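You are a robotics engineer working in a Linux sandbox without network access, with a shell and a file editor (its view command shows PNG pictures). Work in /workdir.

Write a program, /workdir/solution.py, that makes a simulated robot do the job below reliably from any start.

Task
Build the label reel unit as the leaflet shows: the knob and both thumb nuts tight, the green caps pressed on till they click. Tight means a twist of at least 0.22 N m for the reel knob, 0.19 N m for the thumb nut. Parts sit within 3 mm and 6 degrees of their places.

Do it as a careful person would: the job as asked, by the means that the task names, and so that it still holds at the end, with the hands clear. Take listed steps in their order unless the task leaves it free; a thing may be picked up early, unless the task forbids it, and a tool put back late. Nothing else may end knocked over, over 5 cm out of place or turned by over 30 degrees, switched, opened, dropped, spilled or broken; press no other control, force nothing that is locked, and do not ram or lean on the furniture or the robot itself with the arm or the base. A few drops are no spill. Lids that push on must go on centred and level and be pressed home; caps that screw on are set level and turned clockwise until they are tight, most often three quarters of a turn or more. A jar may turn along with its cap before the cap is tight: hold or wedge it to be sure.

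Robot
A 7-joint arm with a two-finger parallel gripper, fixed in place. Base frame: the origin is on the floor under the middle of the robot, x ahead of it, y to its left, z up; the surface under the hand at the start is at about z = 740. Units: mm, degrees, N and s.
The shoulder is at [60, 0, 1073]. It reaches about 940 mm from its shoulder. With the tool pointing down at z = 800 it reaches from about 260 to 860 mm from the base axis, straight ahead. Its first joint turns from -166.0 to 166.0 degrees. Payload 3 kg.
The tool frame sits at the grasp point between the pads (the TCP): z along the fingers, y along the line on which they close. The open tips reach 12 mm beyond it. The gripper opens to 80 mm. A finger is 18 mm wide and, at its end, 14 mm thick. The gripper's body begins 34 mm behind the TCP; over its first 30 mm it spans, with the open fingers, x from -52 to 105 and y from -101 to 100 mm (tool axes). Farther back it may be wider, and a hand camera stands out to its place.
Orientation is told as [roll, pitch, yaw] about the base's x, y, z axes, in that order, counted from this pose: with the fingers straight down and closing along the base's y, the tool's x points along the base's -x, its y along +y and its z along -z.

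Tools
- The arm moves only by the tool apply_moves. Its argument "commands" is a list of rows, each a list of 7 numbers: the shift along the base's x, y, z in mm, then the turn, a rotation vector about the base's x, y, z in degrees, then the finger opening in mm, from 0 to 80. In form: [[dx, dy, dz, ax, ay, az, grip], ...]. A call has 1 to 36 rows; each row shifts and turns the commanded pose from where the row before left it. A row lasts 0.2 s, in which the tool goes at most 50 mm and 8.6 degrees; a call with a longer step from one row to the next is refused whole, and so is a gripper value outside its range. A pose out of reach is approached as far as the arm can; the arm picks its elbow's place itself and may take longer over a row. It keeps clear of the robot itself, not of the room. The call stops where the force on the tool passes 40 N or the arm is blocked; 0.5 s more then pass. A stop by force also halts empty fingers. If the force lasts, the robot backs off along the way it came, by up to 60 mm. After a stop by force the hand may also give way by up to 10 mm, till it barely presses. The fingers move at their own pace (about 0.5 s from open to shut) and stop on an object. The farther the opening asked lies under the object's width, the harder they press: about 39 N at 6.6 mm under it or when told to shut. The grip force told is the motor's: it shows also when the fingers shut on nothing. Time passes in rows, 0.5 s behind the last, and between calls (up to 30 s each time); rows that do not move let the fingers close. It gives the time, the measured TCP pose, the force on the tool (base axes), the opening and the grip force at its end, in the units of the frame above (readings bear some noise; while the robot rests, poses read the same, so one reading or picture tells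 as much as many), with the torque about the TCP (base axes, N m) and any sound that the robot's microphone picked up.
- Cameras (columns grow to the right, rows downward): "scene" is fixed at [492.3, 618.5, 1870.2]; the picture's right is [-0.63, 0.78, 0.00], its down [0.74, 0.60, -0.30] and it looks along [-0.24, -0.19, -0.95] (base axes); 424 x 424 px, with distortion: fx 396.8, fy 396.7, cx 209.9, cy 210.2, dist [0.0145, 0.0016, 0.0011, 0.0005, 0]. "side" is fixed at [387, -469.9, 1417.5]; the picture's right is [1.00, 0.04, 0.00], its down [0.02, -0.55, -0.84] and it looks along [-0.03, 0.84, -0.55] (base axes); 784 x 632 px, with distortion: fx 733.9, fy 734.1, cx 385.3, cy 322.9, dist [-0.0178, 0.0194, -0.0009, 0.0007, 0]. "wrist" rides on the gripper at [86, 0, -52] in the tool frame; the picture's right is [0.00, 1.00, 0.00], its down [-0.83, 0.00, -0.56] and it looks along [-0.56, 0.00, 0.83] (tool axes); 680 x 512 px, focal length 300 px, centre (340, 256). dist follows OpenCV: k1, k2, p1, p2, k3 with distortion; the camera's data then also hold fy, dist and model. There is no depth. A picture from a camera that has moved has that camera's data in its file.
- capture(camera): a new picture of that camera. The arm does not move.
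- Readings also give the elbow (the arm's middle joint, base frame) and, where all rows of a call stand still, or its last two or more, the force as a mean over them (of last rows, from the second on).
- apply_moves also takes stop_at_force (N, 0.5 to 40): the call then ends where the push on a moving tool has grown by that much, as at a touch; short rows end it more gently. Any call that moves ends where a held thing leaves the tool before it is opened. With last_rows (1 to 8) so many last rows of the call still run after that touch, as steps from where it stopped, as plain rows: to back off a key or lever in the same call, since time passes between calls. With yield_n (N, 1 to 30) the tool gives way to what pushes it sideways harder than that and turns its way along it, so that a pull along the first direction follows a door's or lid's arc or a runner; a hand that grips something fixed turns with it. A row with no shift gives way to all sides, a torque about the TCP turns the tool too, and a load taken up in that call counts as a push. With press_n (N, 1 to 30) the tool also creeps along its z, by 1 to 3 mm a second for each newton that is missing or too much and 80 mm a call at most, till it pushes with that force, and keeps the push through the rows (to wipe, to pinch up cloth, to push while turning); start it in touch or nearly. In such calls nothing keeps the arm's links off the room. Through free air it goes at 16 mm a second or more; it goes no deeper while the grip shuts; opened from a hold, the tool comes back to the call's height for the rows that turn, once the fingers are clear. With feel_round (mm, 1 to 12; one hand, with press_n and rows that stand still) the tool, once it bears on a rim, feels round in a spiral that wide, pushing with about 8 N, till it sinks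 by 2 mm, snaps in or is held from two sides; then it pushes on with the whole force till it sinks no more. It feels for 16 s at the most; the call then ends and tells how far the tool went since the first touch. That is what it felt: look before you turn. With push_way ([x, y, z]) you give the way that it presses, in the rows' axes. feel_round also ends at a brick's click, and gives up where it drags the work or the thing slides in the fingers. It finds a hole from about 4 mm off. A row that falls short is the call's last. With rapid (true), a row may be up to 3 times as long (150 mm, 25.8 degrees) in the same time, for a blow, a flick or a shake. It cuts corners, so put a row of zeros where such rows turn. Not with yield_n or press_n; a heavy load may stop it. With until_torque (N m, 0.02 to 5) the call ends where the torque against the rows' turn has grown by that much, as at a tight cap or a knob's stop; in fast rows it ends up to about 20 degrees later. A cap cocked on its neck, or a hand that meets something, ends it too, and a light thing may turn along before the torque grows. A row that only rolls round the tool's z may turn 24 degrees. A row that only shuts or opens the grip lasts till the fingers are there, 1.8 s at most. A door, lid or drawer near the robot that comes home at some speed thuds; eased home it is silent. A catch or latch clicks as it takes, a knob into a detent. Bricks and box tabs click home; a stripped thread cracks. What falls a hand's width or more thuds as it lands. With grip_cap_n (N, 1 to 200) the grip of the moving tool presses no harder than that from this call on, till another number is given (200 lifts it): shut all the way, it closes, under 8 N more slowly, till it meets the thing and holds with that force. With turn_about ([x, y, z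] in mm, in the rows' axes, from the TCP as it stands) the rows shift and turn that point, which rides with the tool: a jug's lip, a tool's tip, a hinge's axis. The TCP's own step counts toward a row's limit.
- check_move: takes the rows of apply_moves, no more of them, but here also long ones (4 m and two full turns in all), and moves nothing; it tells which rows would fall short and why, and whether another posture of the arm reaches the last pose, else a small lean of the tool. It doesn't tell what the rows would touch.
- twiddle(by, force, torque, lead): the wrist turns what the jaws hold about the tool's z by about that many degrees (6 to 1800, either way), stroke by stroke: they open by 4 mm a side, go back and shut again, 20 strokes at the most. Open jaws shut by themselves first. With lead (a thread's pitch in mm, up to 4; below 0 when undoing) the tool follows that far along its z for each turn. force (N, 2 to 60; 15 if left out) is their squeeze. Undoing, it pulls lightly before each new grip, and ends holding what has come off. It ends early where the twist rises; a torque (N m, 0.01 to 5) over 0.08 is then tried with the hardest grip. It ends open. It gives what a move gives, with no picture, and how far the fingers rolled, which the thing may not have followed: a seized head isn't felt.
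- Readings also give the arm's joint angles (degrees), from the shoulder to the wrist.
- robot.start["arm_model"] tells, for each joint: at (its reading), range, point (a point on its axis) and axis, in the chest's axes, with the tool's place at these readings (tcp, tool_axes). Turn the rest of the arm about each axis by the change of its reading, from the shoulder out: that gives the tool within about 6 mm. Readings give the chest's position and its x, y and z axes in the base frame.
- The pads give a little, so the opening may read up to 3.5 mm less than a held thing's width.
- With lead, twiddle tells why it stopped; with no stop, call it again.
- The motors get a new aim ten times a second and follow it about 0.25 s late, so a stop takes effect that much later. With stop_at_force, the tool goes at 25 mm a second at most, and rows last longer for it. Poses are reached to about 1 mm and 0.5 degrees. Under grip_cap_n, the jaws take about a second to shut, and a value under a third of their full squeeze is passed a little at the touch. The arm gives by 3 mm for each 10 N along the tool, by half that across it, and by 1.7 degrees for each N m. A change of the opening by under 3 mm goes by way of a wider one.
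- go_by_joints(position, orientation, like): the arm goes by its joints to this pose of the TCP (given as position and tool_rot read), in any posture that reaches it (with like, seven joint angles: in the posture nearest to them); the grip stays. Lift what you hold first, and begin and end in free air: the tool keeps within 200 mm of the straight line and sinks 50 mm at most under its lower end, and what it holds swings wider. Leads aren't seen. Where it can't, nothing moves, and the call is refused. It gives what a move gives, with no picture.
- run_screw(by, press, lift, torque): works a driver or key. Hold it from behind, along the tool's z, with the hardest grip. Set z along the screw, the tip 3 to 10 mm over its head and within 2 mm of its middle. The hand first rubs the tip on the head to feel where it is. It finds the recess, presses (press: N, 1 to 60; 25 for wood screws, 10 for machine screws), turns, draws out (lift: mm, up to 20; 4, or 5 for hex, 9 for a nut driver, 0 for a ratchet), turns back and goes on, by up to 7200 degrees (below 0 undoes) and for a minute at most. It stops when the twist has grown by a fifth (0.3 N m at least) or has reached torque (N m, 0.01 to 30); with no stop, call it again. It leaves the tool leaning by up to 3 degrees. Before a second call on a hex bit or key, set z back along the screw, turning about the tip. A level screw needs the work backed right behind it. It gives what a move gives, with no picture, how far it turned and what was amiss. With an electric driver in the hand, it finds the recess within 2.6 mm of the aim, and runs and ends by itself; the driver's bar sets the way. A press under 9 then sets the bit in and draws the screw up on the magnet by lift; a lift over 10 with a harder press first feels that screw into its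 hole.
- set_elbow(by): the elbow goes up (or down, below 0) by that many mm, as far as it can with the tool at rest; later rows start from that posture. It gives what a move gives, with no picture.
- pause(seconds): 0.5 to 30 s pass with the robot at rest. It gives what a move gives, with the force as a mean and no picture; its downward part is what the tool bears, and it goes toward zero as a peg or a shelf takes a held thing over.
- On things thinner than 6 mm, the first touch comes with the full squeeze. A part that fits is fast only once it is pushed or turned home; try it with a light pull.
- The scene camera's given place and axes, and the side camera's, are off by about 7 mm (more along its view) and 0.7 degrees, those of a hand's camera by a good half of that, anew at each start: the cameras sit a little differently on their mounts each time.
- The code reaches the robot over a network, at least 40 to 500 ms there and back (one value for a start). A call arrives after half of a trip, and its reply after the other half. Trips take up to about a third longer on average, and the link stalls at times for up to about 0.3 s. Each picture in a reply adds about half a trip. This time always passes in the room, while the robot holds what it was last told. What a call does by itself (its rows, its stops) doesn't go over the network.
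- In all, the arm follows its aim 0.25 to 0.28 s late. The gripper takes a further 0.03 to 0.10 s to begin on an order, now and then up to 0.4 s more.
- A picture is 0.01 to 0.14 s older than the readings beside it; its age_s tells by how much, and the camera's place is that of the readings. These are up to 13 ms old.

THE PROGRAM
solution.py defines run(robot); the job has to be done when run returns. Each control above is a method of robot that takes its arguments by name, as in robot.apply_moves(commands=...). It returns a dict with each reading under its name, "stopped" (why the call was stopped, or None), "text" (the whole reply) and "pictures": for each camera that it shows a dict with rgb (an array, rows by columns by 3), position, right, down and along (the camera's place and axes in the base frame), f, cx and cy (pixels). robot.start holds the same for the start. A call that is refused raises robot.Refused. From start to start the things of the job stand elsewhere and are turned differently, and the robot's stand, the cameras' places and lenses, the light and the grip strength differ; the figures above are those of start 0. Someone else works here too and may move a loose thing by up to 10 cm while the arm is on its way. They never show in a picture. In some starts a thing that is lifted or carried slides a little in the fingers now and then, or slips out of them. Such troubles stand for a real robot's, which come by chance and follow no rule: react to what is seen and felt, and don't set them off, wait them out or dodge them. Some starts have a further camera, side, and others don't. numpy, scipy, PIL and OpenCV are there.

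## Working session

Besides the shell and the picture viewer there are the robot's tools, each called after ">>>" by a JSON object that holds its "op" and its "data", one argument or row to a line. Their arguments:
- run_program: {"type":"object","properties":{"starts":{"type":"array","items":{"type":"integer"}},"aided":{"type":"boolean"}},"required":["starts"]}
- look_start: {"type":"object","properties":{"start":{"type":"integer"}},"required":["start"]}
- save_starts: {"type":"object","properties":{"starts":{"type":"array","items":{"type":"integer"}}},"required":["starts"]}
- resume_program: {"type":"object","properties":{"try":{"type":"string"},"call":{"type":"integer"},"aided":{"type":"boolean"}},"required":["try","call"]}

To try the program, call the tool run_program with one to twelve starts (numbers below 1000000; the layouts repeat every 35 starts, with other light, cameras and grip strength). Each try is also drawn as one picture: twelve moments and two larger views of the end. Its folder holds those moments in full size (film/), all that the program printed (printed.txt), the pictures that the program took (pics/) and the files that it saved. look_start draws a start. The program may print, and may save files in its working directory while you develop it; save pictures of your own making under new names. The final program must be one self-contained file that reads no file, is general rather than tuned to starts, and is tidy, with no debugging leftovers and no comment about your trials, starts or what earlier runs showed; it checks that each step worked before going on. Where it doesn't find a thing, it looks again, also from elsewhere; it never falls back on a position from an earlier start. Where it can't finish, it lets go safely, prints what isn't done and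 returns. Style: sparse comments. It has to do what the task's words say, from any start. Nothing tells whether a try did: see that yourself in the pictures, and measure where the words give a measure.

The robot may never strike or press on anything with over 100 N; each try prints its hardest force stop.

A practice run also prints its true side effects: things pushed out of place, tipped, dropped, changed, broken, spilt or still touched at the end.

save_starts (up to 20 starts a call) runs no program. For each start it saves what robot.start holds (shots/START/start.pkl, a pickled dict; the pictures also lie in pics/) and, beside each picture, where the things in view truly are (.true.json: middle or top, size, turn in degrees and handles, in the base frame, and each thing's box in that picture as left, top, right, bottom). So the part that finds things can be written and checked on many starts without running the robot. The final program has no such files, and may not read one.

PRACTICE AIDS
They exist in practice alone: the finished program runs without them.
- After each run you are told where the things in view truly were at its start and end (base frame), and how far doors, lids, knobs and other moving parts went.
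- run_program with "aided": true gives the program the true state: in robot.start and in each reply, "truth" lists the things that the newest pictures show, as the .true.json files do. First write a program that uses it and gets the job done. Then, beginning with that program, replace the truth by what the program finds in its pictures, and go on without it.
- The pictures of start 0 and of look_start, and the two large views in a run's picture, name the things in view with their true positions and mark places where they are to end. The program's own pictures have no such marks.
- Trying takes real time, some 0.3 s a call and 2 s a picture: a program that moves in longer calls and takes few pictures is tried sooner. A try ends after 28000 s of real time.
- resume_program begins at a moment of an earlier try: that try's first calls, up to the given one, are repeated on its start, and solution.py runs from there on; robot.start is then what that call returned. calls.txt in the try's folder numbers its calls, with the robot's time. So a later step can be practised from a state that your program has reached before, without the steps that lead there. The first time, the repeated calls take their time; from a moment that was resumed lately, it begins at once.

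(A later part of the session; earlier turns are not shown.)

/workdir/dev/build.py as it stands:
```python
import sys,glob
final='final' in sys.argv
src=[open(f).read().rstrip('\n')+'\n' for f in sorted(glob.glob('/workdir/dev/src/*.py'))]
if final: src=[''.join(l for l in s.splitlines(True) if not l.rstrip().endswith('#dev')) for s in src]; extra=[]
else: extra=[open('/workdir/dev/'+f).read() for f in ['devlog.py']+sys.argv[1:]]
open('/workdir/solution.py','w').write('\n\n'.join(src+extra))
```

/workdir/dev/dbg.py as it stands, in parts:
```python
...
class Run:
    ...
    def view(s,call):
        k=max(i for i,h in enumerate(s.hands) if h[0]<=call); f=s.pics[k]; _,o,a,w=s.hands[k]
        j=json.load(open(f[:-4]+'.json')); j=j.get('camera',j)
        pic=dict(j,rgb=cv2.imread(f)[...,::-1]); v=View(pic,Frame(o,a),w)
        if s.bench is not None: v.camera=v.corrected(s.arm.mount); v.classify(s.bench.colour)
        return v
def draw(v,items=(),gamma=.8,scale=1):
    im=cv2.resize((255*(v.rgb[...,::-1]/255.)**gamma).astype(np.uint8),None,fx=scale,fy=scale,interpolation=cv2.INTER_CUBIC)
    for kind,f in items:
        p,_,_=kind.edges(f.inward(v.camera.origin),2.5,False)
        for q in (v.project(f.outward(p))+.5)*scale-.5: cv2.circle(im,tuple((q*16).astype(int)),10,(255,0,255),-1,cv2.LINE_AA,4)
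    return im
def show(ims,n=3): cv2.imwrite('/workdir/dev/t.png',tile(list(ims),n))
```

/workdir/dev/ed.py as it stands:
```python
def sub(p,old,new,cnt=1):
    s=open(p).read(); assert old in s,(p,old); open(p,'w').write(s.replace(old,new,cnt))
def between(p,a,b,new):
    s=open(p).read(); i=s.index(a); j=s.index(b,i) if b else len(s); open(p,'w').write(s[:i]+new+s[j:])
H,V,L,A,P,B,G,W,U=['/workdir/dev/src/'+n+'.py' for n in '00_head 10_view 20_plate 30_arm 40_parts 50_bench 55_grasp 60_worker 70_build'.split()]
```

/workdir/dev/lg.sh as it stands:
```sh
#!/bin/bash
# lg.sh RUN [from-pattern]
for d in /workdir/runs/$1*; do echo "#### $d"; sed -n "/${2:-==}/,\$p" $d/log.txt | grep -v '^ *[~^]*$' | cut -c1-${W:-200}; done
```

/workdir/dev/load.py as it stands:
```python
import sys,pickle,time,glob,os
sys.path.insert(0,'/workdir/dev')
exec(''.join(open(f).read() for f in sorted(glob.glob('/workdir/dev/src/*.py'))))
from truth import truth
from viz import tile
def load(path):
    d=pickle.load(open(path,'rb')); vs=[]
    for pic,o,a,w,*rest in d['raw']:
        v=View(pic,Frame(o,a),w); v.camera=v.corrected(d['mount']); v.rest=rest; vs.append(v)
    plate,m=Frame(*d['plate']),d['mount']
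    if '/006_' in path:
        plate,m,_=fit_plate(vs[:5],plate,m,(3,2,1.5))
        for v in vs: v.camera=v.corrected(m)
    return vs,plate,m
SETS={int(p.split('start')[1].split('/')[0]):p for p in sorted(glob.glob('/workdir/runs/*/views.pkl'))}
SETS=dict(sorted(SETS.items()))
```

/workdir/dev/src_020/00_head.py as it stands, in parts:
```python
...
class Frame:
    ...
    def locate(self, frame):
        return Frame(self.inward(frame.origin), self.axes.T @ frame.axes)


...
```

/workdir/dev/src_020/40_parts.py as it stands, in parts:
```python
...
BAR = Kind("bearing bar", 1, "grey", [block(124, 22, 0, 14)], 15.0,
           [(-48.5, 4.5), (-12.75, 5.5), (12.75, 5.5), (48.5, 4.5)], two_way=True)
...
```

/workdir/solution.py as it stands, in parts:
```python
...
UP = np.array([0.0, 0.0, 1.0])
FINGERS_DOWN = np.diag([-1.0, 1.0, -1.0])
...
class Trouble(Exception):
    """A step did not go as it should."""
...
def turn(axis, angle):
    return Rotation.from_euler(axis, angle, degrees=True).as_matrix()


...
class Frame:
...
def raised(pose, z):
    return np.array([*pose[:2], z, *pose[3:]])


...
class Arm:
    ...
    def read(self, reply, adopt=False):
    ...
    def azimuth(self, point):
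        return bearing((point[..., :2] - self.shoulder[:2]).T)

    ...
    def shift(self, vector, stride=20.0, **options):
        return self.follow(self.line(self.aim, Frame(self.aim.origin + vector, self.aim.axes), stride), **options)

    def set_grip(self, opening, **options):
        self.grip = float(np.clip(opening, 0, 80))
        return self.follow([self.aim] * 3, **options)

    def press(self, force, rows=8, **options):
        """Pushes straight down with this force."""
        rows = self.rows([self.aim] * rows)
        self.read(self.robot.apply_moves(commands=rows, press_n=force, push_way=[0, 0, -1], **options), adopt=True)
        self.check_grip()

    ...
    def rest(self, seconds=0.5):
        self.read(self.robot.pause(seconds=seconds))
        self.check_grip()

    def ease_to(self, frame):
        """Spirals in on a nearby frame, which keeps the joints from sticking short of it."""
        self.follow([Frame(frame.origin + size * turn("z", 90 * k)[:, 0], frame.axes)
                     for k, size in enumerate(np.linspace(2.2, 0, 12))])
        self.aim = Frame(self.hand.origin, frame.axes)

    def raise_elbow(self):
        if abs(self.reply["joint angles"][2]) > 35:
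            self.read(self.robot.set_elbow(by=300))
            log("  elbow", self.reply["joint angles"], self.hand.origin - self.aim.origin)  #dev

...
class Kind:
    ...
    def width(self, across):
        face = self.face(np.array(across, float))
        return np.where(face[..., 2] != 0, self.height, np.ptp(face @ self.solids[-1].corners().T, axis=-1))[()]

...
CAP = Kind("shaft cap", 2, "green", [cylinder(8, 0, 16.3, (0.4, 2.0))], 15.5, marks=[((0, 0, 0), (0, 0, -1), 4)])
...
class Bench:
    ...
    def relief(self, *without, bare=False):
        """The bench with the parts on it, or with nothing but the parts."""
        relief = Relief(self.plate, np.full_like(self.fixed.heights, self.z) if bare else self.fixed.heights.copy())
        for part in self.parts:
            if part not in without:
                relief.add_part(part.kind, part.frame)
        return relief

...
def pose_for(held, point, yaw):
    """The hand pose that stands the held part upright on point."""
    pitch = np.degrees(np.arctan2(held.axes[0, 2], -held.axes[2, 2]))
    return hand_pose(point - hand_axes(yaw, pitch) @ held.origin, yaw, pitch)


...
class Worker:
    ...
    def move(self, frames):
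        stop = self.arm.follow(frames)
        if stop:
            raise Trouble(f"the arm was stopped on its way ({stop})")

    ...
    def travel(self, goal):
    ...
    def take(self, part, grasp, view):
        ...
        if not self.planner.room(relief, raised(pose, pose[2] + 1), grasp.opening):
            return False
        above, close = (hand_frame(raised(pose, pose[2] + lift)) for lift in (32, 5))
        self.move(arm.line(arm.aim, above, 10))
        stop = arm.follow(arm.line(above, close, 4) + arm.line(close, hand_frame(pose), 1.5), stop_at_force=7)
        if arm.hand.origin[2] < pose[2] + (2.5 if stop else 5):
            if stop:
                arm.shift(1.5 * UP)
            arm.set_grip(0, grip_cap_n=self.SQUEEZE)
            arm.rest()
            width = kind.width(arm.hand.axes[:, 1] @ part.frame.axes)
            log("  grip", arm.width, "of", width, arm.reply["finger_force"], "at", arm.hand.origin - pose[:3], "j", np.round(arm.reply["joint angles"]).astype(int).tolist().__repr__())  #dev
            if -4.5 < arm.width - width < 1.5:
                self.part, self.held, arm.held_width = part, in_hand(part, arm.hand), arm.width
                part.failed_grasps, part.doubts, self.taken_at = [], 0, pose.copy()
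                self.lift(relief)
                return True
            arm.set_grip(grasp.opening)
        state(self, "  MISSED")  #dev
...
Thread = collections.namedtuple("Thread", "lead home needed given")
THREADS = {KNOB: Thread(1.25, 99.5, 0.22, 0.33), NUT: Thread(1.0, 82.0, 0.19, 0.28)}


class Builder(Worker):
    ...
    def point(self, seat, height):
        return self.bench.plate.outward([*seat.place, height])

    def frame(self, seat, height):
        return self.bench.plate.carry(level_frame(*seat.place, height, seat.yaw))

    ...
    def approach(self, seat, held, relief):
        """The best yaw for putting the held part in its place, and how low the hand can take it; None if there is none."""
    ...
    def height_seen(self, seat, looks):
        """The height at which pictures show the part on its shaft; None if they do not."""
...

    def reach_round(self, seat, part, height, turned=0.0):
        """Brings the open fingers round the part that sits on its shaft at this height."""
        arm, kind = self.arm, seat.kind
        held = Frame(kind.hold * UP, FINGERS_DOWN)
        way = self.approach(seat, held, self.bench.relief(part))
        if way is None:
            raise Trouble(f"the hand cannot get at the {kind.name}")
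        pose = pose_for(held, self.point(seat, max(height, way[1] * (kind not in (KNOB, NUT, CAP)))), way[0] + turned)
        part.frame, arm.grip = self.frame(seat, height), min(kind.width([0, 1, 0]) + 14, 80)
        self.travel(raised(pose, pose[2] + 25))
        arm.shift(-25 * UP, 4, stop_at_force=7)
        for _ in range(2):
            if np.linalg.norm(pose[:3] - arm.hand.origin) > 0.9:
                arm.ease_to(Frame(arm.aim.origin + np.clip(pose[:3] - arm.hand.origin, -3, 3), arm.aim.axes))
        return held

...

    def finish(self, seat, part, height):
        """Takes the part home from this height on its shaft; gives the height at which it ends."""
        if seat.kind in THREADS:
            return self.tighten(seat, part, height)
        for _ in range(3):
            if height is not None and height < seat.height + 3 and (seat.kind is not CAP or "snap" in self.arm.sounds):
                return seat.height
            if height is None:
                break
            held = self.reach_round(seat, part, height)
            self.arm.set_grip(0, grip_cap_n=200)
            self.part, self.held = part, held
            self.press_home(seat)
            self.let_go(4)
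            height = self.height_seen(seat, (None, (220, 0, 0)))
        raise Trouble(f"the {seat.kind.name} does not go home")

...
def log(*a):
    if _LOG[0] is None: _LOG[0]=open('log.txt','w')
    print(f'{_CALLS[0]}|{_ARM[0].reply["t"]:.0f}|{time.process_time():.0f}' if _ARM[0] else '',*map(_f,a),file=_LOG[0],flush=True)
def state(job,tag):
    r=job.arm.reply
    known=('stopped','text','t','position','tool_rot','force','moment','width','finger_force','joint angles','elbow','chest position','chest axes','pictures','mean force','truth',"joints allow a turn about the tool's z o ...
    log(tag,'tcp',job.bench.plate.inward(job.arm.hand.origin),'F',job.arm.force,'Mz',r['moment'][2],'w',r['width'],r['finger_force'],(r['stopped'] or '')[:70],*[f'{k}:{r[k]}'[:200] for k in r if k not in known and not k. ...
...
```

```bash
cd /workdir; cat > /tmp/e2.py <<'EOF'
exec(open('/workdir/dev/ed.py').read())
between(U,'    def reach_round(','    def finish(','''    def reach_round(self, seat, part, height, roll=None):
        """Brings the open fingers round the part that sits on its shaft at this height."""
        arm, kind = self.arm, seat.kind
        held = Frame(kind.hold * UP, FINGERS_DOWN)
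        if roll is None:
            way = self.approach(seat, held, self.bench.relief(part))
            if way is None:
                raise Trouble(f"the hand cannot get at the {kind.name}")
            pose = pose_for(held, self.point(seat, height if kind is CAP else max(height, way[1])), way[0])
        else:
            pose = pose_for(held, self.point(seat, height), arm.azimuth(self.point(seat, 0)) + roll)
        part.frame, arm.grip = self.frame(seat, height), min(kind.width([0, 1, 0]) + 14, 80)
        self.travel(raised(pose, pose[2] + 25))
        arm.shift(-25 * UP, 4, stop_at_force=7)
        for _ in range(2):
            if np.linalg.norm(pose[:3] - arm.hand.origin) > 0.9:
                arm.ease_to(Frame(arm.aim.origin + np.clip(pose[:3] - arm.hand.origin, -3, 3), arm.aim.axes))
        return held

    def clicked(self):
        return self.arm.sounds.rfind("snap") > self.arm.sounds.rfind("pop")

    def press_home(self, seat):
        """Presses the held part down; a cap, till it clicks."""
        if seat.kind is not CAP:
            self.arm.press(8, feel_round=3)
        for force in (10, 14, 18, 22) if seat.kind is CAP else ():
            if not self.clicked():
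                self.arm.press(force)
        log("  home", self.clicked(), self.height())  #dev

    def wring(self, twist):
        """Turns the part on, a little at a time, till it resists with this twist; gives the twist that it has."""
        arm, felt, means = self.arm, [], [0.0]
        start, opening = arm.aim, arm.grip
        arm.squeeze()
        while len(felt) < 34 and max(means) < twist:
            arm.spin(2.0)
            felt.append(arm.reply["moment"][2])
            means.append(sum(felt[-3:]) / 3)
        log("  wring", max(means), " ".join(f"{100 * t:.0f}" for t in felt), "|", arm.reply["finger_force"], arm.width, arm.force, arm.reply["joint angles"][6])  #dev
        arm.set_grip(opening)
        if not 0.15 < max(means) < twist or np.argmax(means) > len(means) - 7:
            return max(means)
        # A weak grip slides round the knurl; quick turns then take the part further than slow ones.
        for _ in range(5):
            self.move([start])
            arm.squeeze()
            arm.spin(23.0, 3)
            arm.set_grip(opening)
        log("  quick turns")  #dev
        return max(means) + QUICK_TURN_GAIN

    def tighten(self, seat, part, height):
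        """Screws the part down from where it sits on its thread, and proves its twist."""
        arm, thread = self.arm, THREADS[seat.kind]
        for attempt in range(6):
            self.reach_round(seat, part, height, 0)
            arm.set_grip(arm.grip, grip_cap_n=200)
            turns = 360 * (height - thread.home) / thread.lead + 720
            while turns > 90:
                reply = arm.twiddle(min(turns, 1440), thread.lead)
                state(self, "  twiddle")  #dev
                turns = 0 if reply["stopped"] else turns - max(reply["fingers rolled"], 360)
            arm.shift(30 * UP, 10)
            height = self.height_seen(seat, (None, (220, 0, 0), (220, 90, 0)))
            if height is None:
                raise Trouble(f"the {seat.kind.name} is not on its thread")
            if height < thread.home + 1.5:
                arm.raise_elbow()
                self.reach_round(seat, part, thread.home, 50 + 10 * attempt)
                twist = self.wring(thread.given)
                arm.shift(30 * UP, 10)
                if twist > thread.needed + 0.04:
                    return thread.home
        raise Trouble(f"the {seat.kind.name} does not get tight")

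''')
sub(U,'''(seat.kind is not CAP or "snap" in self.arm.sounds)''','''(seat.kind is not CAP or self.clicked())''')
sub(U,'''            self.arm.set_grip(0, grip_cap_n=200)
            self.part''','''            self.arm.squeeze()
            self.part''')
sub(U,'''NUT: Thread(1.0, 82.0, 0.19, 0.28)}
''','''NUT: Thread(1.0, 82.0, 0.19, 0.29)}
QUICK_TURN_GAIN = 0.04
''')
sub(W,'''            arm.set_grip(0, grip_cap_n=self.SQUEEZE)
            arm.rest()
''','''            arm.squeeze(self.SQUEEZE)
''')
sub(A,'''    def press(self''','''    def squeeze(self, force=200.0):
        self.set_grip(0, grip_cap_n=force)
        self.rest()

    def spin(self, step, count=1):
        """Rolls the hand clockwise about its own axis."""
        row = [0.0, 0.0, 0.0, *map(float, step * self.aim.axes[:, 2]), self.grip]
        self.aim = Frame(self.aim.origin, self.aim.axes @ turn("z", step * count))
        self.read(self.robot.apply_moves(commands=[row] * count))

    def twiddle(self, angle, lead):
        """Screws down what is between the fingers till it begins to resist."""
        reply = self.read(self.robot.twiddle(by=float(angle), force=15, torque=0.12, lead=lead), adopt=True)
        self.grip = self.width
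        return reply

    def press(self''')
EOF
python3 /tmp/e2.py; python3 dev/build.py; python3 - <<'EOF'
import re
s=open('/workdir/runs/021_start27/calls.txt').read(); print(s[:200])
EOF
grep -n "twiddle" runs/020_start27/log.txt | head -3 | cut -c1-200; grep -c . solution.py
```

```text
1 6.9 s apply_moves
2 8.3 s pause
3 8.8 s capture
4 12.1 s apply_moves
5 13.6 s pause
6 14.1 s capture
7 19.3 s apply_moves
8 20.8 s pause
9 21.3 s capture
10 25.6 s apply_moves
11 27.1 s pause
12 27.
79:185|520|96   twiddle tcp [-75.6 15.5 121.3] F [-0.1 -0.1 0.2] Mz -0.02 w 54.60 0.00  fingers rolled:1000.0 strokes:7
80:186|582|96   twiddle tcp [-76.0 16.0 119.0] F [-0.0 -0.1 0.2] Mz 0.02 w 53.90 0.10  fingers rolled:900.0 strokes:6
82:187|618|96   twiddle tcp [-75.5 15.3 118.6] F [0.1 -0.0 -0.0] Mz -0.06 w 53.60 0.10 the twist at the wrist rose to the torque asked for fingers rolled:257.0 strokes:4
1681
```

```bash
cd /workdir; cat > /tmp/e3.py <<'EOF'
exec(open('/workdir/dev/ed.py').read())
sub(U,'''    def wring(self, twist):
        """Turns the part on, a little at a time, till it resists with this twist; gives the twist that it has."""''','''    def wring(self, thread):
        """Turns the part on, a little at a time, measuring its twist; tells whether it is tight."""''')
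sub(U,'max(means) < twist:\n            arm.spin','max(means) < thread.given:\n            arm.spin')
sub(U,'''        if not 0.15 < max(means) < twist or np.argmax(means) > len(means) - 7:
            return max(means)
''','''        if not 0.15 < max(means) < thread.given or np.argmax(means) > len(means) - 7:
            return max(means) >= thread.given
''')
sub(U,'return max(means) + QUICK_TURN_GAIN','return max(means) > thread.needed')
sub(U,'QUICK_TURN_GAIN = 0.04\n','')
sub(U,'''                twist = self.wring(thread.given)
                arm.shift(30 * UP, 10)
                if twist > thread.needed + 0.04:
''','''                tight = self.wring(thread)
                arm.shift(30 * UP, 10)
                if tight:
''')
EOF
python3 /tmp/e3.py; python3 dev/build.py; python3 -c "import solution"
```

```text
(no output)
```

>>> {"op": "run_program", "data": {
  "starts": [30,28,11,9,5,13,17,32],
  "aided": true
}}

```text
start 30: the program ran to its end; ended at 955 s after 399 calls; force stops 0; side effects: none; picture: runs/022_start30/film.png
truly, at the start (base frame, mm): spacer collar middle [669.0, 386.0, 747.0], turned 106.0 degrees; reel flange middle [322.0, 661.0, 751.0], turned 32.0 degrees; reel flange middle [210.0, 547.0, 751.0], turned 94.0 degrees; small label roll middle [544.0, 488.0, 770.0], turned 71.0 degrees; label sensor middle [134.0, 479.0, 763.0], turned -35.0 degrees; drive roller middle [781.0, 63.0, 772.0], turned -55.0 degrees; pressure roller middle [731.0, 78.0, 772.0], turned -173.0 degrees; guide roller middle [481.0, 134.0, 772.0], turned -162.0 degrees; guide roller middle [614.0, -15.0, 772.0], turned 39.0 degrees; bearing bar middle [378.0, 240.0, 747.0], turned -150.0 degrees; reel knob middle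 [385.0, 504.0, 750.0], turned 22.0 degrees; thumb nut middle [549.0, 25.0, 748.0], turned -4.0 degrees; thumb nut middle [430.0, 200.0, 748.0], turned -118.0 degrees; shaft cap middle [828.0, 387.0, 748.0], turned -86.0 degrees; shaft cap middle [515.0, 101.0, 748.0], turned -73.0 degrees
truly, at the end (base frame, mm): spacer collar middle [449.0, 441.0, 767.0], turned 93.0 degrees; reel flange middle [448.0, 441.0, 849.0], turned 10.0 degrees; reel flange middle [448.0, 441.0, 785.0], turned 61.0 degrees; small label roll middle [449.0, 441.0, 808.0], turned 61.0 degrees; label sensor middle [404.0, 382.0, 783.0], turned -45.0 degrees; drive roller middle [502.0, 317.0, 794.0], turned 73.0 degrees; pressure roller middle [519.0, 299.0, 794.0], turned -45.0 degrees; guide roller middle [593.0, 338.0, 794.0], turned -132.0 degrees; guide roller middle [544.0, 388.0, 794.0], turned -171.0 degrees; bearing bar middle [378.0, 240.0, 747.0], turned -150.0 degrees; reel knob middle [448.0, 441.0, 870.0], turned 50.0 degrees; thumb nut middle [549.0, 25.0, 748.0], turned -4.0 degrees; thumb nut middle [430.0, 200.0, 748.0], turned -118.0 degrees; shaft cap middle [828.0, 387.0, 748.0], turned -86.0 degrees; shaft cap middle [544.0, 388.0, 835.0], turned 47.0 degrees; roller tray middle [699.0, 204.0, 750.0], turned -45.0 degrees
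Stopped: the hand cannot get at the shaft cap. Not done: shaft cap, bearing bar, thumb nut, thumb nut

start 28: the program ran to its end; ended at 1536 s after 594 calls; force stops 0; side effects: none; picture: runs/022_start28/film.png
truly, at the start (base frame, mm): spacer collar middle [161.0, 812.0, 747.0], turned 73.0 degrees; reel flange middle [208.0, 441.0, 751.0], turned -73.0 degrees; reel flange middle [18.0, 602.0, 751.0], turned 162.0 degrees; small label roll middle [232.0, 622.0, 770.0], turned -6.0 degrees; label sensor middle [100.0, 750.0, 763.0], turned 68.0 degrees; drive roller middle [466.0, 139.0, 772.0], turned -79.0 degrees; pressure roller middle [276.0, 272.0, 772.0], turned -15.0 degrees; guide roller middle [413.0, 216.0, 772.0], turned 49.0 degrees; guide roller middle [471.0, 335.0, 772.0], turned 65.0 degrees; bearing bar middle [344.0, 354.0, 747.0], turned 135.0 degrees; reel knob middle [445.0, 574.0, 750.0], turned 89.0 degrees; thumb nut middle [616.0, 416.0, 748.0], turned 125.0 degrees; thumb nut middle [815.0, 319.0, 748.0], turned -25.0 degrees; shaft cap middle [691.0, 209.0, 748.0], turned -27.0 degrees; shaft cap middle [562.0, 439.0, 748.0], turned -20.0 degrees
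truly, at the end (base frame, mm): spacer collar middle [343.0, 547.0, 767.0], turned 35.0 degrees; reel flange middle [342.0, 547.0, 849.0], turned -105.0 degrees; reel flange middle [342.0, 547.0, 785.0], turned 109.0 degrees; small label roll middle [342.0, 547.0, 808.0], turned -36.0 degrees; label sensor middle [298.0, 488.0, 783.0], turned -45.0 degrees; drive roller middle [396.0, 423.0, 794.0], turned 33.0 degrees; pressure roller middle [414.0, 405.0, 794.0], turned 68.0 degrees; guide roller middle [438.0, 494.0, 794.0], turned 48.0 degrees; guide roller middle [487.0, 445.0, 794.0], turned 21.0 degrees; bearing bar middle [405.0, 414.0, 835.0], turned 135.0 degrees; reel knob middle [342.0, 547.0, 870.0], turned 58.0 degrees; thumb nut middle [371.0, 448.0, 850.0], turned 96.0 degrees; thumb nut middle [439.0, 380.0, 850.0], turned -37.0 degrees; shaft cap middle [438.0, 494.0, 835.0], turned 34.0 degrees; shaft cap middle [487.0, 445.0, 835.0], turned -19.0 degrees; roller tray middle [593.0, 310.0, 750.0], turned -45.0 degrees

start 11: the program ran to its end; ended at 1404 s after 490 calls; force stops 0; side effects: none; picture: runs/022_start11/film.png
truly, at the start (base frame, mm): spacer collar middle [576.0, 424.0, 747.0], turned 24.0 degrees; reel flange middle [295.0, 334.0, 751.0], turned -152.0 degrees; reel flange middle [235.0, 505.0, 751.0], turned 159.0 degrees; small label roll middle [366.0, 737.0, 770.0], turned -144.0 degrees; label sensor middle [338.0, 467.0, 763.0], turned 19.0 degrees; drive roller middle [592.0, 213.0, 772.0], turned -19.0 degrees; pressure roller middle [701.0, 316.0, 772.0], turned -48.0 degrees; guide roller middle [472.0, 215.0, 772.0], turned -133.0 degrees; guide roller middle [480.0, 85.0, 772.0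], turned 157.0 degrees; bearing bar middle [432.0, 164.0, 747.0], turned -53.0 degrees; reel knob middle [294.0, 621.0, 750.0], turned 107.0 degrees; thumb nut middle [384.0, 287.0, 748.0], turned -53.0 degrees; thumb nut middle [789.0, 51.0, 748.0], turned -67.0 degrees; shaft cap middle [561.0, 245.0, 748.0], turned 29.0 degrees; shaft cap middle [529.0, 59.0, 748.0], turned 102.0 degrees
truly, at the end (base frame, mm): spacer collar middle [448.0, 441.0, 767.0], turned 39.0 degrees; reel flange middle [448.0, 441.0, 785.0], turned -160.0 degrees; reel flange middle [448.0, 441.0, 849.0], turned 137.0 degrees; small label roll middle [448.0, 442.0, 808.0], turned -167.0 degrees; label sensor middle [404.0, 382.0, 783.0], turned 136.0 degrees; drive roller middle [502.0, 317.0, 794.0], turned 116.0 degrees; pressure roller middle [520.0, 299.0, 794.0], turned 57.0 degrees; guide roller middle [544.0, 388.0, 794.0], turned -133.0 degrees; guide roller middle [593.0, 339.0, 794.0], turned -173.0 degrees; bearing bar middle [510.0, 308.0, 835.0], turned -45.0 degrees; reel knob middle [448.0, 441.0, 870.0], turned 62.0 degrees; thumb nut middle [477.0, 342.0, 850.0], turned -83.0 degrees; thumb nut middle [545.0, 274.0, 850.0], turned -52.0 degrees; shaft cap middle [593.0, 339.0, 835.0], turned 22.0 degrees; shaft cap middle [544.0, 388.0, 835.0], turned 110.0 degrees; roller tray middle [699.0, 204.0, 750.0], turned -45.0 degrees

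start 9: the program ran to its end; ended at 1514 s after 561 calls; force stops 0; side effects: none; picture: runs/022_start9/film.png
truly, at the start (base frame, mm): spacer collar middle [170.0, 710.0, 747.0], turned -8.0 degrees; reel flange middle [-17.0, 647.0, 751.0], turned 172.0 degrees; reel flange middle [-92.0, 433.0, 751.0], turned -159.0 degrees; small label roll middle [47.0, 531.0, 770.0], turned 138.0 degrees; label sensor middle [-23.0, 803.0, 763.0], turned -73.0 degrees; drive roller middle [619.0, 590.0, 772.0], turned 60.0 degrees; pressure roller middle [420.0, 395.0, 772.0], turned 150.0 degrees; guide roller middle [493.0, 657.0, 777.0], turned 174.0 degrees; guide roller middle [434.0, 568.0, 772.0], turned -134.0 degrees; bearing bar middle [280.0, 435.0, 747.0], turned 164.0 degrees; reel knob middle [-111.0, 598.0, 750.0], turned 96.0 degrees; thumb nut middle [258.0, 713.0, 748.0], turned 33.0 degrees; thumb nut middle [196.0, 521.0, 748.0], turned 12.0 degrees; shaft cap middle [445.0, 716.0, 748.0], turned -100.0 degrees; shaft cap middle [399.0, 706.0, 748.0], turned 33.0 degrees
truly, at the end (base frame, mm): spacer collar middle [155.0, 629.0, 767.0], turned 173.0 degrees; reel flange middle [155.0, 629.0, 849.0], turned 164.0 degrees; reel flange middle [155.0, 629.0, 785.0], turned 177.0 degrees; small label roll middle [155.0, 630.0, 808.0], turned 137.0 degrees; label sensor middle [165.0, 556.0, 783.0], turned 1.0 degrees; drive roller middle [281.0, 578.0, 794.0], turned -166.0 degrees; pressure roller middle [306.0, 578.0, 794.0], turned -75.0 degrees; guide roller middle [260.0, 659.0, 794.0], turned -172.0 degrees; guide roller middle [331.0, 658.0, 794.0], turned -98.0 degrees; bearing bar middle [293.0, 579.0, 835.0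], turned 180.0 degrees; reel knob middle [155.0, 629.0, 870.0], turned 51.0 degrees; thumb nut middle [342.0, 579.0, 850.0], turned 12.0 degrees; thumb nut middle [245.0, 579.0, 850.0], turned -9.0 degrees; shaft cap middle [330.0, 659.0, 835.0], turned -101.0 degrees; shaft cap middle [260.0, 659.0, 835.0], turned 22.0 degrees; roller tray middle [473.0, 642.0, 750.0], turned 3.0 degrees

start 5: the program ran to its end; ended at 1459 s after 503 calls; force stops 0; side effects: none; picture: runs/022_start5/film.png
truly, at the start (base frame, mm): spacer collar middle [357.0, 325.0, 747.0], turned 18.0 degrees; reel flange middle [298.0, 597.0, 751.0], turned -74.0 degrees; reel flange middle [191.0, 464.0, 751.0], turned -11.0 degrees; small label roll middle [368.0, 493.0, 770.0], turned 141.0 degrees; label sensor middle [562.0, 496.0, 763.0], turned -28.0 degrees; drive roller middle [695.0, 276.0, 772.0], turned -158.0 degrees; pressure roller middle [549.0, 184.0, 772.0], turned 21.0 degrees; guide roller middle [619.0, -9.0, 772.0], turned -159.0 degrees; guide roller middle [899.0, 254.0, 772.0], turned -88.0 degrees; bearing bar middle [469.0, 170.0, 747.0], turned 153.0 degrees; reel knob middle [452.0, 551.0, 750.0], turned 33.0 degrees; thumb nut middle [471.0, 268.0, 748.0], turned 48.0 degrees; thumb nut middle [791.0, 251.0, 748.0], turned 151.0 degrees; shaft cap middle [597.0, 26.0, 748.0], turned 147.0 degrees; shaft cap middle [573.0, 51.0, 748.0], turned 16.0 degrees
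truly, at the end (base frame, mm): spacer collar middle [484.0, 406.0, 767.0], turned 19.0 degrees; reel flange middle [484.0, 405.0, 849.0], turned -97.0 degrees; reel flange middle [484.0, 406.0, 785.0], turned -41.0 degrees; small label roll middle [483.0, 406.0, 808.0], turned 126.0 degrees; label sensor middle [439.0, 347.0, 783.0], turned 135.0 degrees; drive roller middle [537.0, 281.0, 794.0], turned 157.0 degrees; pressure roller middle [555.0, 264.0, 794.0], turned 59.0 degrees; guide roller middle [579.0, 353.0, 794.0], turned -131.0 degrees; guide roller middle [629.0, 303.0, 794.0], turned 24.0 degrees; bearing bar middle [546.0, 272.0, 835.0], turned 135.0 degrees; reel knob middle [484.0, 406.0, 870.0], turned -84.0 degrees; thumb nut middle [581.0, 238.0, 850.0], turned 74.0 degrees; thumb nut middle [512.0, 307.0, 850.0], turned -3.0 degrees; shaft cap middle [579.0, 353.0, 835.0], turned 161.0 degrees; shaft cap middle [629.0, 303.0, 835.0], turned 35.0 degrees; roller tray middle [735.0, 169.0, 750.0], turned -45.0 degrees

start 13: the program ran to its end; ended at 1299 s after 463 calls; force stops 0; side effects: none; picture: runs/022_start13/film.png
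truly, at the start (base frame, mm): spacer collar middle [403.0, 742.0, 747.0], turned 24.0 degrees; reel flange middle [247.0, 470.0, 751.0], turned -101.0 degrees; reel flange middle [136.0, 593.0, 751.0], turned -37.0 degrees; small label roll middle [269.0, 668.0, 770.0], turned -90.0 degrees; label sensor middle [237.0, 754.0, 763.0], turned 67.0 degrees; drive roller middle [414.0, 227.0, 772.0], turned 138.0 degrees; pressure roller middle [700.0, 373.0, 772.0], turned -40.0 degrees; guide roller middle [526.0, 539.0, 772.0], turned -78.0 degrees; guide roller middle [584.0, 102.0, 772.0], turned -5.0 degrees; bearing bar middle [384.0, 330.0, 747.0], turned 14.0 degrees; reel knob middle [312.0, 582.0, 750.0], turned 94.0 degrees; thumb nut middle [569.0, 313.0, 748.0], turned -44.0 degrees; thumb nut middle [460.0, 280.0, 748.0], turned 33.0 degrees; shaft cap middle [479.0, 201.0, 748.0], turned -125.0 degrees; shaft cap middle [744.0, 126.0, 748.0], turned -134.0 degrees
truly, at the end (base frame, mm): spacer collar middle [448.0, 512.0, 767.0], turned 17.0 degrees; reel flange middle [449.0, 512.0, 849.0], turned -121.0 degrees; reel flange middle [448.0, 512.0, 785.0], turned -75.0 degrees; small label roll middle [449.0, 511.0, 808.0], turned -120.0 degrees; label sensor middle [403.0, 453.0, 783.0], turned -45.0 degrees; drive roller middle [502.0, 387.0, 794.0], turned -117.0 degrees; pressure roller middle [519.0, 369.0, 794.0], turned 64.0 degrees; guide roller middle [593.0, 409.0, 794.0], turned -86.0 degrees; guide roller middle [544.0, 459.0, 794.0], turned 17.0 degrees; bearing bar middle [511.0, 379.0, 835.0], turned -45.0 degrees; reel knob middle [448.0, 512.0, 870.0], turned 5.0 degrees; thumb nut middle [545.0, 344.0, 850.0], turned -62.0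 degrees; thumb nut middle [477.0, 413.0, 850.0], turned 9.0 degrees; shaft cap middle [593.0, 409.0, 835.0], turned -103.0 degrees; shaft cap middle [544.0, 459.0, 835.0], turned -126.0 degrees; roller tray middle [699.0, 275.0, 750.0], turned -45.0 degrees

start 17: the program ran to its end; ended at 1685 s after 588 calls; force stops 0; side effects: none; picture: runs/022_start17/film.png
truly, at the start (base frame, mm): spacer collar middle [432.0, 591.0, 747.0], turned -109.0 degrees; reel flange middle [214.0, 404.0, 751.0], turned -85.0 degrees; reel flange middle [143.0, 562.0, 751.0], turned 92.0 degrees; small label roll middle [312.0, 540.0, 770.0], turned 156.0 degrees; label sensor middle [71.0, 486.0, 763.0], turned -142.0 degrees; drive roller middle [629.0, -30.0, 772.0], turned 117.0 degrees; pressure roller middle [587.0, 329.0, 772.0], turned 63.0 degrees; guide roller middle [392.0, 240.0, 772.0], turned -59.0 degrees; guide roller middle [795.0, 194.0, 772.0], turned 37.0 degrees; bearing bar middle [313.0, 298.0, 747.0], turned 81.0 degrees; reel knob middle [256.0, 684.0, 750.0], turned -126.0 degrees; thumb nut middle [541.0, 271.0, 748.0], turned 167.0 degrees; thumb nut middle [632.0, 367.0, 748.0], turned 61.0 degrees; shaft cap middle [606.0, 20.0, 748.0], turned -155.0 degrees; shaft cap middle [431.0, 311.0, 748.0], turned -12.0 degrees; small parts tray middle [577.0, 150.0, 744.0], turned -45.0 degrees
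truly, at the end (base frame, mm): spacer collar middle [412.0, 477.0, 767.0], turned -124.0 degrees; reel flange middle [413.0, 476.0, 849.0], turned -107.0 degrees; reel flange middle [413.0, 477.0, 785.0], turned 55.0 degrees; small label roll middle [412.0, 477.0, 808.0], turned 111.0 degrees; label sensor middle [368.0, 418.0, 783.0], turned 135.0 degrees; drive roller middle [467.0, 352.0, 794.0], turned -109.0 degrees; pressure roller middle [484.0, 334.0, 794.0], turned -131.0 degrees; guide roller middle [558.0, 374.0, 794.0], turned -52.0 degrees; guide roller middle [509.0, 424.0, 794.0], turned 51.0 degrees; bearing bar middle [475.0, 344.0, 835.0], turned -45.0 degrees; reel knob middle [413.0, 477.0, 870.0], turned -178.0 degrees; thumb nut middle [441.0, 378.0, 850.0], turned 151.0 degrees; thumb nut middle [510.0, 309.0, 850.0], turned 46.0 degrees; shaft cap middle [508.0, 424.0, 835.0], turned -162.0 degrees; shaft cap middle [558.0, 374.0, 835.0], turned 52.0 degrees; roller tray middle [664.0, 240.0, 750.0], turned -45.0 degrees

start 32: the program ran to its end; ended at 1390 s after 552 calls; force stops 0; side effects: none; picture: runs/022_start32/film.png
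truly, at the start (base frame, mm): spacer collar middle [422.0, 562.0, 747.0], turned 57.0 degrees; reel flange middle [219.0, 407.0, 751.0], turned -121.0 degrees; reel flange middle [145.0, 538.0, 751.0], turned 145.0 degrees; small label roll middle [214.0, 633.0, 770.0], turned -130.0 degrees; label sensor middle [294.0, 308.0, 763.0], turned -175.0 degrees; drive roller middle [703.0, 306.0, 772.0], turned 82.0 degrees; pressure roller middle [548.0, 461.0, 772.0], turned -92.0 degrees; guide roller middle [803.0, 87.0, 772.0], turned 43.0 degrees; guide roller middle [375.0, 180.0, 772.0], turned -56.0 degrees; bearing bar middle [426.0, 286.0, 747.0], turned 131.0 degrees; reel knob middle [316.0, 557.0, 750.0], turned -91.0 degrees; thumb nut middle [860.0, 102.0, 748.0], turned -21.0 degrees; thumb nut middle [793.0, 299.0, 748.0], turned 124.0 degrees; shaft cap middle [613.0, 404.0, 748.0], turned 76.0 degrees; shaft cap middle [463.0, 98.0, 748.0], turned 142.0 degrees
truly, at the end (base frame, mm): spacer collar middle [448.0, 441.0, 767.0], turned 35.0 degrees; reel flange middle [448.0, 441.0, 785.0], turned -144.0 degrees; reel flange middle [448.0, 441.0, 849.0], turned 107.0 degrees; small label roll middle [448.0, 442.0, 808.0], turned -167.0 degrees; label sensor middle [404.0, 383.0, 783.0], turned 135.0 degrees; drive roller middle [502.0, 317.0, 794.0], turned -165.0 degrees; pressure roller middle [520.0, 299.0, 794.0], turned 179.0 degrees; guide roller middle [593.0, 339.0, 794.0], turned 81.0 degrees; guide roller middle [543.0, 388.0, 794.0], turned -56.0 degrees; bearing bar middle [427.0, 288.0, 747.0], turned 130.0 degrees; reel knob middle [448.0, 441.0, 870.0], turned -145.0 degrees; thumb nut middle [860.0, 102.0, 748.0], turned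 -21.0 degrees; thumb nut middle [793.0, 299.0, 748.0], turned 124.0 degrees; shaft cap middle [593.0, 339.0, 835.0], turned 76.0 degrees; shaft cap middle [544.0, 388.0, 835.0], turned 171.0 degrees; small parts tray middle [612.0, 115.0, 744.0], turned -45.0 degrees
Stopped: the hand cannot get at the bearing bar. Not done: bearing bar, thumb nut, thumb nut
```

```bash
cd /workdir; cat > dev/sum.sh <<'EOF'
#!/bin/bash
for d in /workdir/runs/$1*; do echo "### $(basename $d) $(cat $d/printed.txt | cut -c1-200)"; grep -E "aside|TROUBLE|SLIPPED|MISSED|SLID|NOT THERE|gone\?|push|neighbour|examined|wring|ALL DONE|set down|quick|Error|limit|crack|thud|pop" $d/log.txt | sed -E 's/(wring [0-9.]+) .*\| ([0-9.]+).*/\1 grip \2/' | cut -c1-${W:-125}; done
EOF
chmod +x dev/sum.sh; dev/sum.sh 022
```

```text
### 022_start11 
167|498|68   wring 0.37 grip 30.50
229|630|78   set down [-204.4 -55.2 22.3] pitch 0.00 roll 49.50 lean 0.10
334|844|93   set down [250.4 -181.6 -1.3] pitch -28.00 roll 110.20 lean 1.60
337|850|94   hold 0.64 [1.1 -0.0 -1.6] 2.81 1.00 SLID
437|1171|101   wring 0.31 grip 30.40
487|1400|104   wring 0.31 grip 29.80
490|1404|104 ALL DONE
### 022_start13 
37|62|49 == aside thumb nut [150.7 -40.2 -11.5]
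48|112|51   set down [393.9 -179.4 -2.6] pitch -28.00 roll 103.32 lean 2.20
184|508|64   wring 0.41 grip 34.00
417|1075|86   wring 0.33 grip 34.50
460|1294|89   wring 0.29 grip 33.90
463|1299|89 ALL DONE
### 022_start17 
73|172|65 == aside thumb nut [161.4 -39.7 -11.5]
84|217|71   set down [171.6 -182.0 -3.1] pitch 0.00 roll 61.18 lean 0.00
226|666|84   wring 0.38 grip 24.00
373|1005|105   set down [-127.7 -178.9 -3.2] pitch -20.00 roll 95.48 lean 0.10
488|1369|113   wring 0.29 grip 24.30
560|1635|116   wring 0.25 grip 23.80
586|1682|116   quick turns
588|1685|116 ALL DONE
### 022_start28 
37|67|53 == aside bearing bar [62.7 -120.4 -13.0]
48|119|57   set down [-249.7 -155.9 -1.8] pitch 34.00 roll 79.21 lean 0.90
126|275|66   gone? reel flange [208.4 440.4 751.0] 0.02 1.00
201|554|79   wring 0.34 grip 18.40
452|1173|104   wring 0.22 grip 20.20
478|1214|104   quick turns
490|1236|108   set down [395.0 120.0 -5.0] pitch -10.00 roll -0.38 lean 0.10
566|1492|111   wring 0.27 grip 19.80
592|1533|111   quick turns
594|1536|111 ALL DONE
### 022_start30 Stopped: the hand cannot get at the shaft cap. Not done: shaft cap, bearing bar, thumb nut, thumb nut
37|61|53 == aside shaft cap [231.9 244.8 -11.8]
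76|165|64   SLIPPED [-318.5 -79.2 155.2] from [-318.7 -79.0 -9.0]
93|199|72   examined 0.95 [208.9 546.2 751.3] axis [0.0 0.0 10.0] TRUE err [-0.1 0.2 0.3] tilt 0 vs 0
168|349|87   set down [-203.7 20.7 -1.6] pitch -24.00 roll -79.58 lean 1.00
230|596|90   wring 0.38 grip 21.60
375|889|109   TROUBLE the hand cannot get at the shaft cap
386|915|111   examined 1.04 [828.2 386.8 747.9] axis [0.0 0.0 10.0] TRUE err [0.2 -0.2 -0.1] tilt 0 vs 0
386|915|115   TROUBLE the hand cannot get at the shaft cap
397|944|118   examined 1.03 [828.5 386.5 748.1] axis [-0.0 0.0 10.0] TRUE err [0.5 -0.5 0.1] tilt 0 vs 0
397|944|123   TROUBLE the hand cannot get at the shaft cap
### 022_start32 Stopped: the hand cannot get at the bearing bar. Not done: bearing bar, thumb nut, thumb nut
37|67|63 == aside bearing bar [18.7 -110.2 -13.0]
45|115|67   MISSED tcp [-20.8 -112.6 6.2] F [0.7 -1.5 2.3] Mz -0.01 w 32.10 0.10 stopped in row 7: the force on the tool chan
55|135|73   examined 0.86 [426.3 286.2 746.9] axis [0.0 0.0 10.0] TRUE err [0.3 -0.8 -0.1] tilt 0 vs 0
60|155|77   MISSED tcp [-31.4 -112.1 5.6] F [-0.4 -0.1 3.0] Mz 0.04 w 32.50 0.10 stopped in row 8: the force on the tool chan
70|180|83   examined 0.85 [426.5 286.2 746.9] axis [-0.0 -0.0 10.0] TRUE err [0.5 -0.8 -0.1] tilt 0 vs 0
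75|200|87   MISSED tcp [-31.3 -113.6 5.8] F [-1.0 0.3 1.5] Mz 0.01 w 32.10 0.00 stopped in row 7: the force on the tool chang
85|220|94   examined 0.85 [426.5 286.6 746.8] axis [0.0 0.0 10.0] TRUE err [0.5 -0.4 -0.2] tilt 0 vs 0
90|238|97   MISSED tcp [-33.6 -113.7 5.7] F [-1.8 0.7 1.5] Mz -0.03 w 32.20 0.10 stopped in row 7: the force on the tool chan
100|264|104   examined 0.84 [426.4 286.4 746.7] axis [-0.0 -0.0 10.0] TRUE err [0.4 -0.6 -0.3] tilt 0 vs 0
105|283|107   MISSED tcp [-32.4 -111.8 5.6] F [0.0 0.0 1.8] Mz -0.01 w 31.90 0.00 stopped in row 8: the force on the tool cha
115|303|114   examined 0.86 [427.4 287.5 747.8] axis [-1.4 -1.2 9.8] TRUE err [1.4 0.5 0.8] tilt 0 vs 11
120|321|115   MISSED tcp [-34.2 -112.1 4.3] F [-0.4 0.9 1.6] Mz 0.00 w 32.20 0.10 stopped in row 8: the force on the tool cha
130|346|121   examined 0.84 [427.8 287.8 747.3] axis [-1.4 -1.2 9.8] TRUE err [0.8 0.8 0.3] tilt 0 vs 11
135|363|122   MISSED tcp [-31.9 -119.0 5.7] F [-1.0 -0.7 3.2] Mz 0.01 w 44.00 0.10 stopped in row 8: the force on the tool ch
145|383|128   examined 0.86 [427.4 287.6 746.8] axis [0.0 0.0 10.0] TRUE err [0.4 -0.4 -0.2] tilt 0 vs 0
150|400|130   MISSED tcp [-34.0 -109.6 5.8] F [-1.2 -0.9 4.2] Mz -0.01 w 32.30 0.00 stopped in row 7: the force on the tool c
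160|425|136   examined 0.91 [427.8 288.1 746.7] axis [0.0 0.0 10.0] TRUE err [0.8 0.1 -0.3] tilt 0 vs 0
165|442|138   MISSED tcp [-34.0 -109.4 5.7] F [-1.0 0.4 1.0] Mz 0.01 w 32.00 0.00 stopped in row 8: the force on the tool cha
175|463|144   examined 0.84 [428.1 288.3 747.0] axis [-0.9 -0.7 9.9] TRUE err [1.1 0.3 -0.0] tilt 0 vs 6
180|479|145   MISSED tcp [-36.4 -108.7 5.6] F [-0.1 0.0 1.8] Mz -0.03 w 33.20 0.10 stopped in row 8: the force on the tool ch
230|574|150   gone? label roll [214.2 632.5 770.6] -0.09 1.00
244|598|152   hold 0.54 [0.2 0.0 2.7] 0.07 0.88 SLID
339|924|159   wring 0.40 grip 19.50
463|1176|173   set down [196.6 -202.4 -3.3] pitch 0.00 roll 1.37 lean 0.00
476|1197|175   gone? shaft cap [484.1 94.5 748.7] 0.24 1.00
528|1301|187   examined 0.85 [427.6 288.0 747.1] axis [0.0 0.0 10.0] TRUE err [0.6 0.0 0.1] tilt 0 vs 0
528|1301|192   TROUBLE the hand cannot get at the bearing bar
539|1338|200   examined 0.86 [427.6 287.9 747.0] axis [0.0 0.0 10.0] TRUE err [0.6 -0.1 0.0] tilt 0 vs 0
539|1338|205   TROUBLE the hand cannot get at the bearing bar
550|1374|212   examined 0.91 [427.9 288.3 747.0] axis [0.0 0.0 10.0] TRUE err [0.9 0.3 -0.0] tilt 0 vs 0
550|1374|217   TROUBLE the hand cannot get at the bearing bar
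### 022_start5 
171|507|62   wring 0.36 grip 38.80
229|626|70   set down [-205.0 120.0 21.2] pitch 20.00 roll 107.67 lean 0.20
378|933|91   SLIPPED [252.0 122.8 21.1] from [251.4 123.1 -11.5]
395|970|95   examined 0.97 [771.5 233.7 748.2] axis [0.0 -0.0 10.0] TRUE err [-0.5 -0.3 0.2] tilt 0 vs 0
436|1192|98   wring 0.36 grip 38.70
449|1215|101   set down [23.7 -159.0 -3.0] pitch -20.00 roll 57.59 lean 0.30
500|1455|105   wring 0.30 grip 39.20
503|1459|105 ALL DONE
### 022_start9 
186|519|130   wring 0.42 grip 32.20
319|785|146   hold 0.82 [-2.1 -0.0 0.9] 4.14 1.00 SLID
319|785|146   TROUBLE the shaft cap has shifted in the fingers
320|788|146   set down [-206.7 44.8 -6.1] pitch 2.00 roll -88.60 lean 2.24
336|820|150   examined 1.01 [24.2 658.8 748.0] axis [-0.0 0.0 10.0] TRUE err [0.2 -0.2 0.0] tilt 0 vs 0
366|877|155   set down [221.3 -178.7 -1.4] pitch -10.00 roll -1.77 lean 0.00
430|1000|171   set down [-30.0 -155.2 -2.4] pitch -20.00 roll 14.57 lean 0.00
487|1241|174   wring 0.30 grip 35.00
500|1264|179   set down [-205.1 95.8 -3.7] pitch 6.00 roll 0.52 lean 0.78
558|1510|182   wring 0.30 grip 34.60
561|1514|182 ALL DONE
```

```bash
cd /workdir
W=200 dev/lg.sh 022_start32 "== aside" | head -24; cat > /tmp/v.py <<'EOF'
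exec(open('/workdir/dev/dbg.py').read())
r=Run('022_start32'); b=r.bench; bar=[p for p in b.parts if p.kind is BAR][0]
print(b.plate.locate(bar.frame).origin,b.plate.locate(bar.frame).yaw)
show([draw(r.view(c),[(BAR,bar.frame)]) for c in (40,43,49,52,55,58)],3)
EOF
python3 /tmp/v.py
```

```text
#### /workdir/runs/022_start32
37|67|63 == aside bearing bar [18.7 -110.2 -13.0]
40|102|66   plan 21.11 [-20.2 -112.9 -5.0] pitch -5.00 roll -83.82 32.50
43|111|67   near 0.78 1.00 [-0.6 -0.1 0.0] 0.00
45|115|67   MISSED tcp [-20.8 -112.6 6.2] F [0.7 -1.5 2.3] Mz -0.01 w 32.10 0.10 stopped in row 7: the force on the tool changed by as much as was aske
55|135|73   identify [(0.86, 0), (0.84, 11), (0.62, 52), (0.55, 53)]
55|135|73   examined 0.86 [426.3 286.2 746.9] axis [0.0 0.0 10.0] TRUE err [0.3 -0.8 -0.1] tilt 0 vs 0
55|135|76   plan 22.08 [-33.2 -113.6 -5.7] pitch 0.00 roll 94.57 32.50
58|151|77   near 0.94 0.82 [-0.2 0.7 0.0] -0.66
60|155|77   MISSED tcp [-31.4 -112.1 5.6] F [-0.4 -0.1 3.0] Mz 0.04 w 32.50 0.10 stopped in row 8: the force on the tool changed by as much as was aske
70|180|83   identify [(0.85, 0), (0.83, 14), (0.82, 14), (0.63, 53)]
70|180|83   examined 0.85 [426.5 286.2 746.9] axis [-0.0 -0.0 10.0] TRUE err [0.5 -0.8 -0.1] tilt 0 vs 0
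70|180|87   plan 29.93 [-33.1 -113.3 -5.7] pitch 0.00 roll -85.61 32.50
73|196|87   near 0.75 1.00 [0.6 -0.6 0.0] -0.70
75|200|87   MISSED tcp [-31.3 -113.6 5.8] F [-1.0 0.3 1.5] Mz 0.01 w 32.10 0.00 stopped in row 7: the force on the tool changed by as much as was aske
85|220|94   identify [(0.85, 0), (0.84, 11), (0.63, 52), (0.55, 53)]
85|220|94   examined 0.85 [426.5 286.6 746.8] axis [0.0 0.0 10.0] TRUE err [0.5 -0.4 -0.2] tilt 0 vs 0
85|220|96   plan 30.07 [-33.4 -113.0 -5.8] pitch 0.00 roll 94.28 32.50
88|235|97   near 0.94 0.85 [0.0 0.4 0.0] -0.78
90|238|97   MISSED tcp [-33.6 -113.7 5.7] F [-1.8 0.7 1.5] Mz -0.03 w 32.20 0.10 stopped in row 7: the force on the tool changed by as much as was aske
100|264|104   identify [(0.84, 0), (0.83, 0), (0.63, 52)]
100|264|104   examined 0.84 [426.4 286.4 746.7] axis [-0.0 -0.0 10.0] TRUE err [0.4 -0.6 -0.3] tilt 0 vs 0
100|264|107   plan 37.93 [-33.3 -113.0 -5.9] pitch 0.00 roll -85.89 32.50
103|279|107   near 0.79 1.00 [0.4 -0.3 0.0] -0.87
[  18.73 -110.22  -20.  ] 176.37731311540088
```

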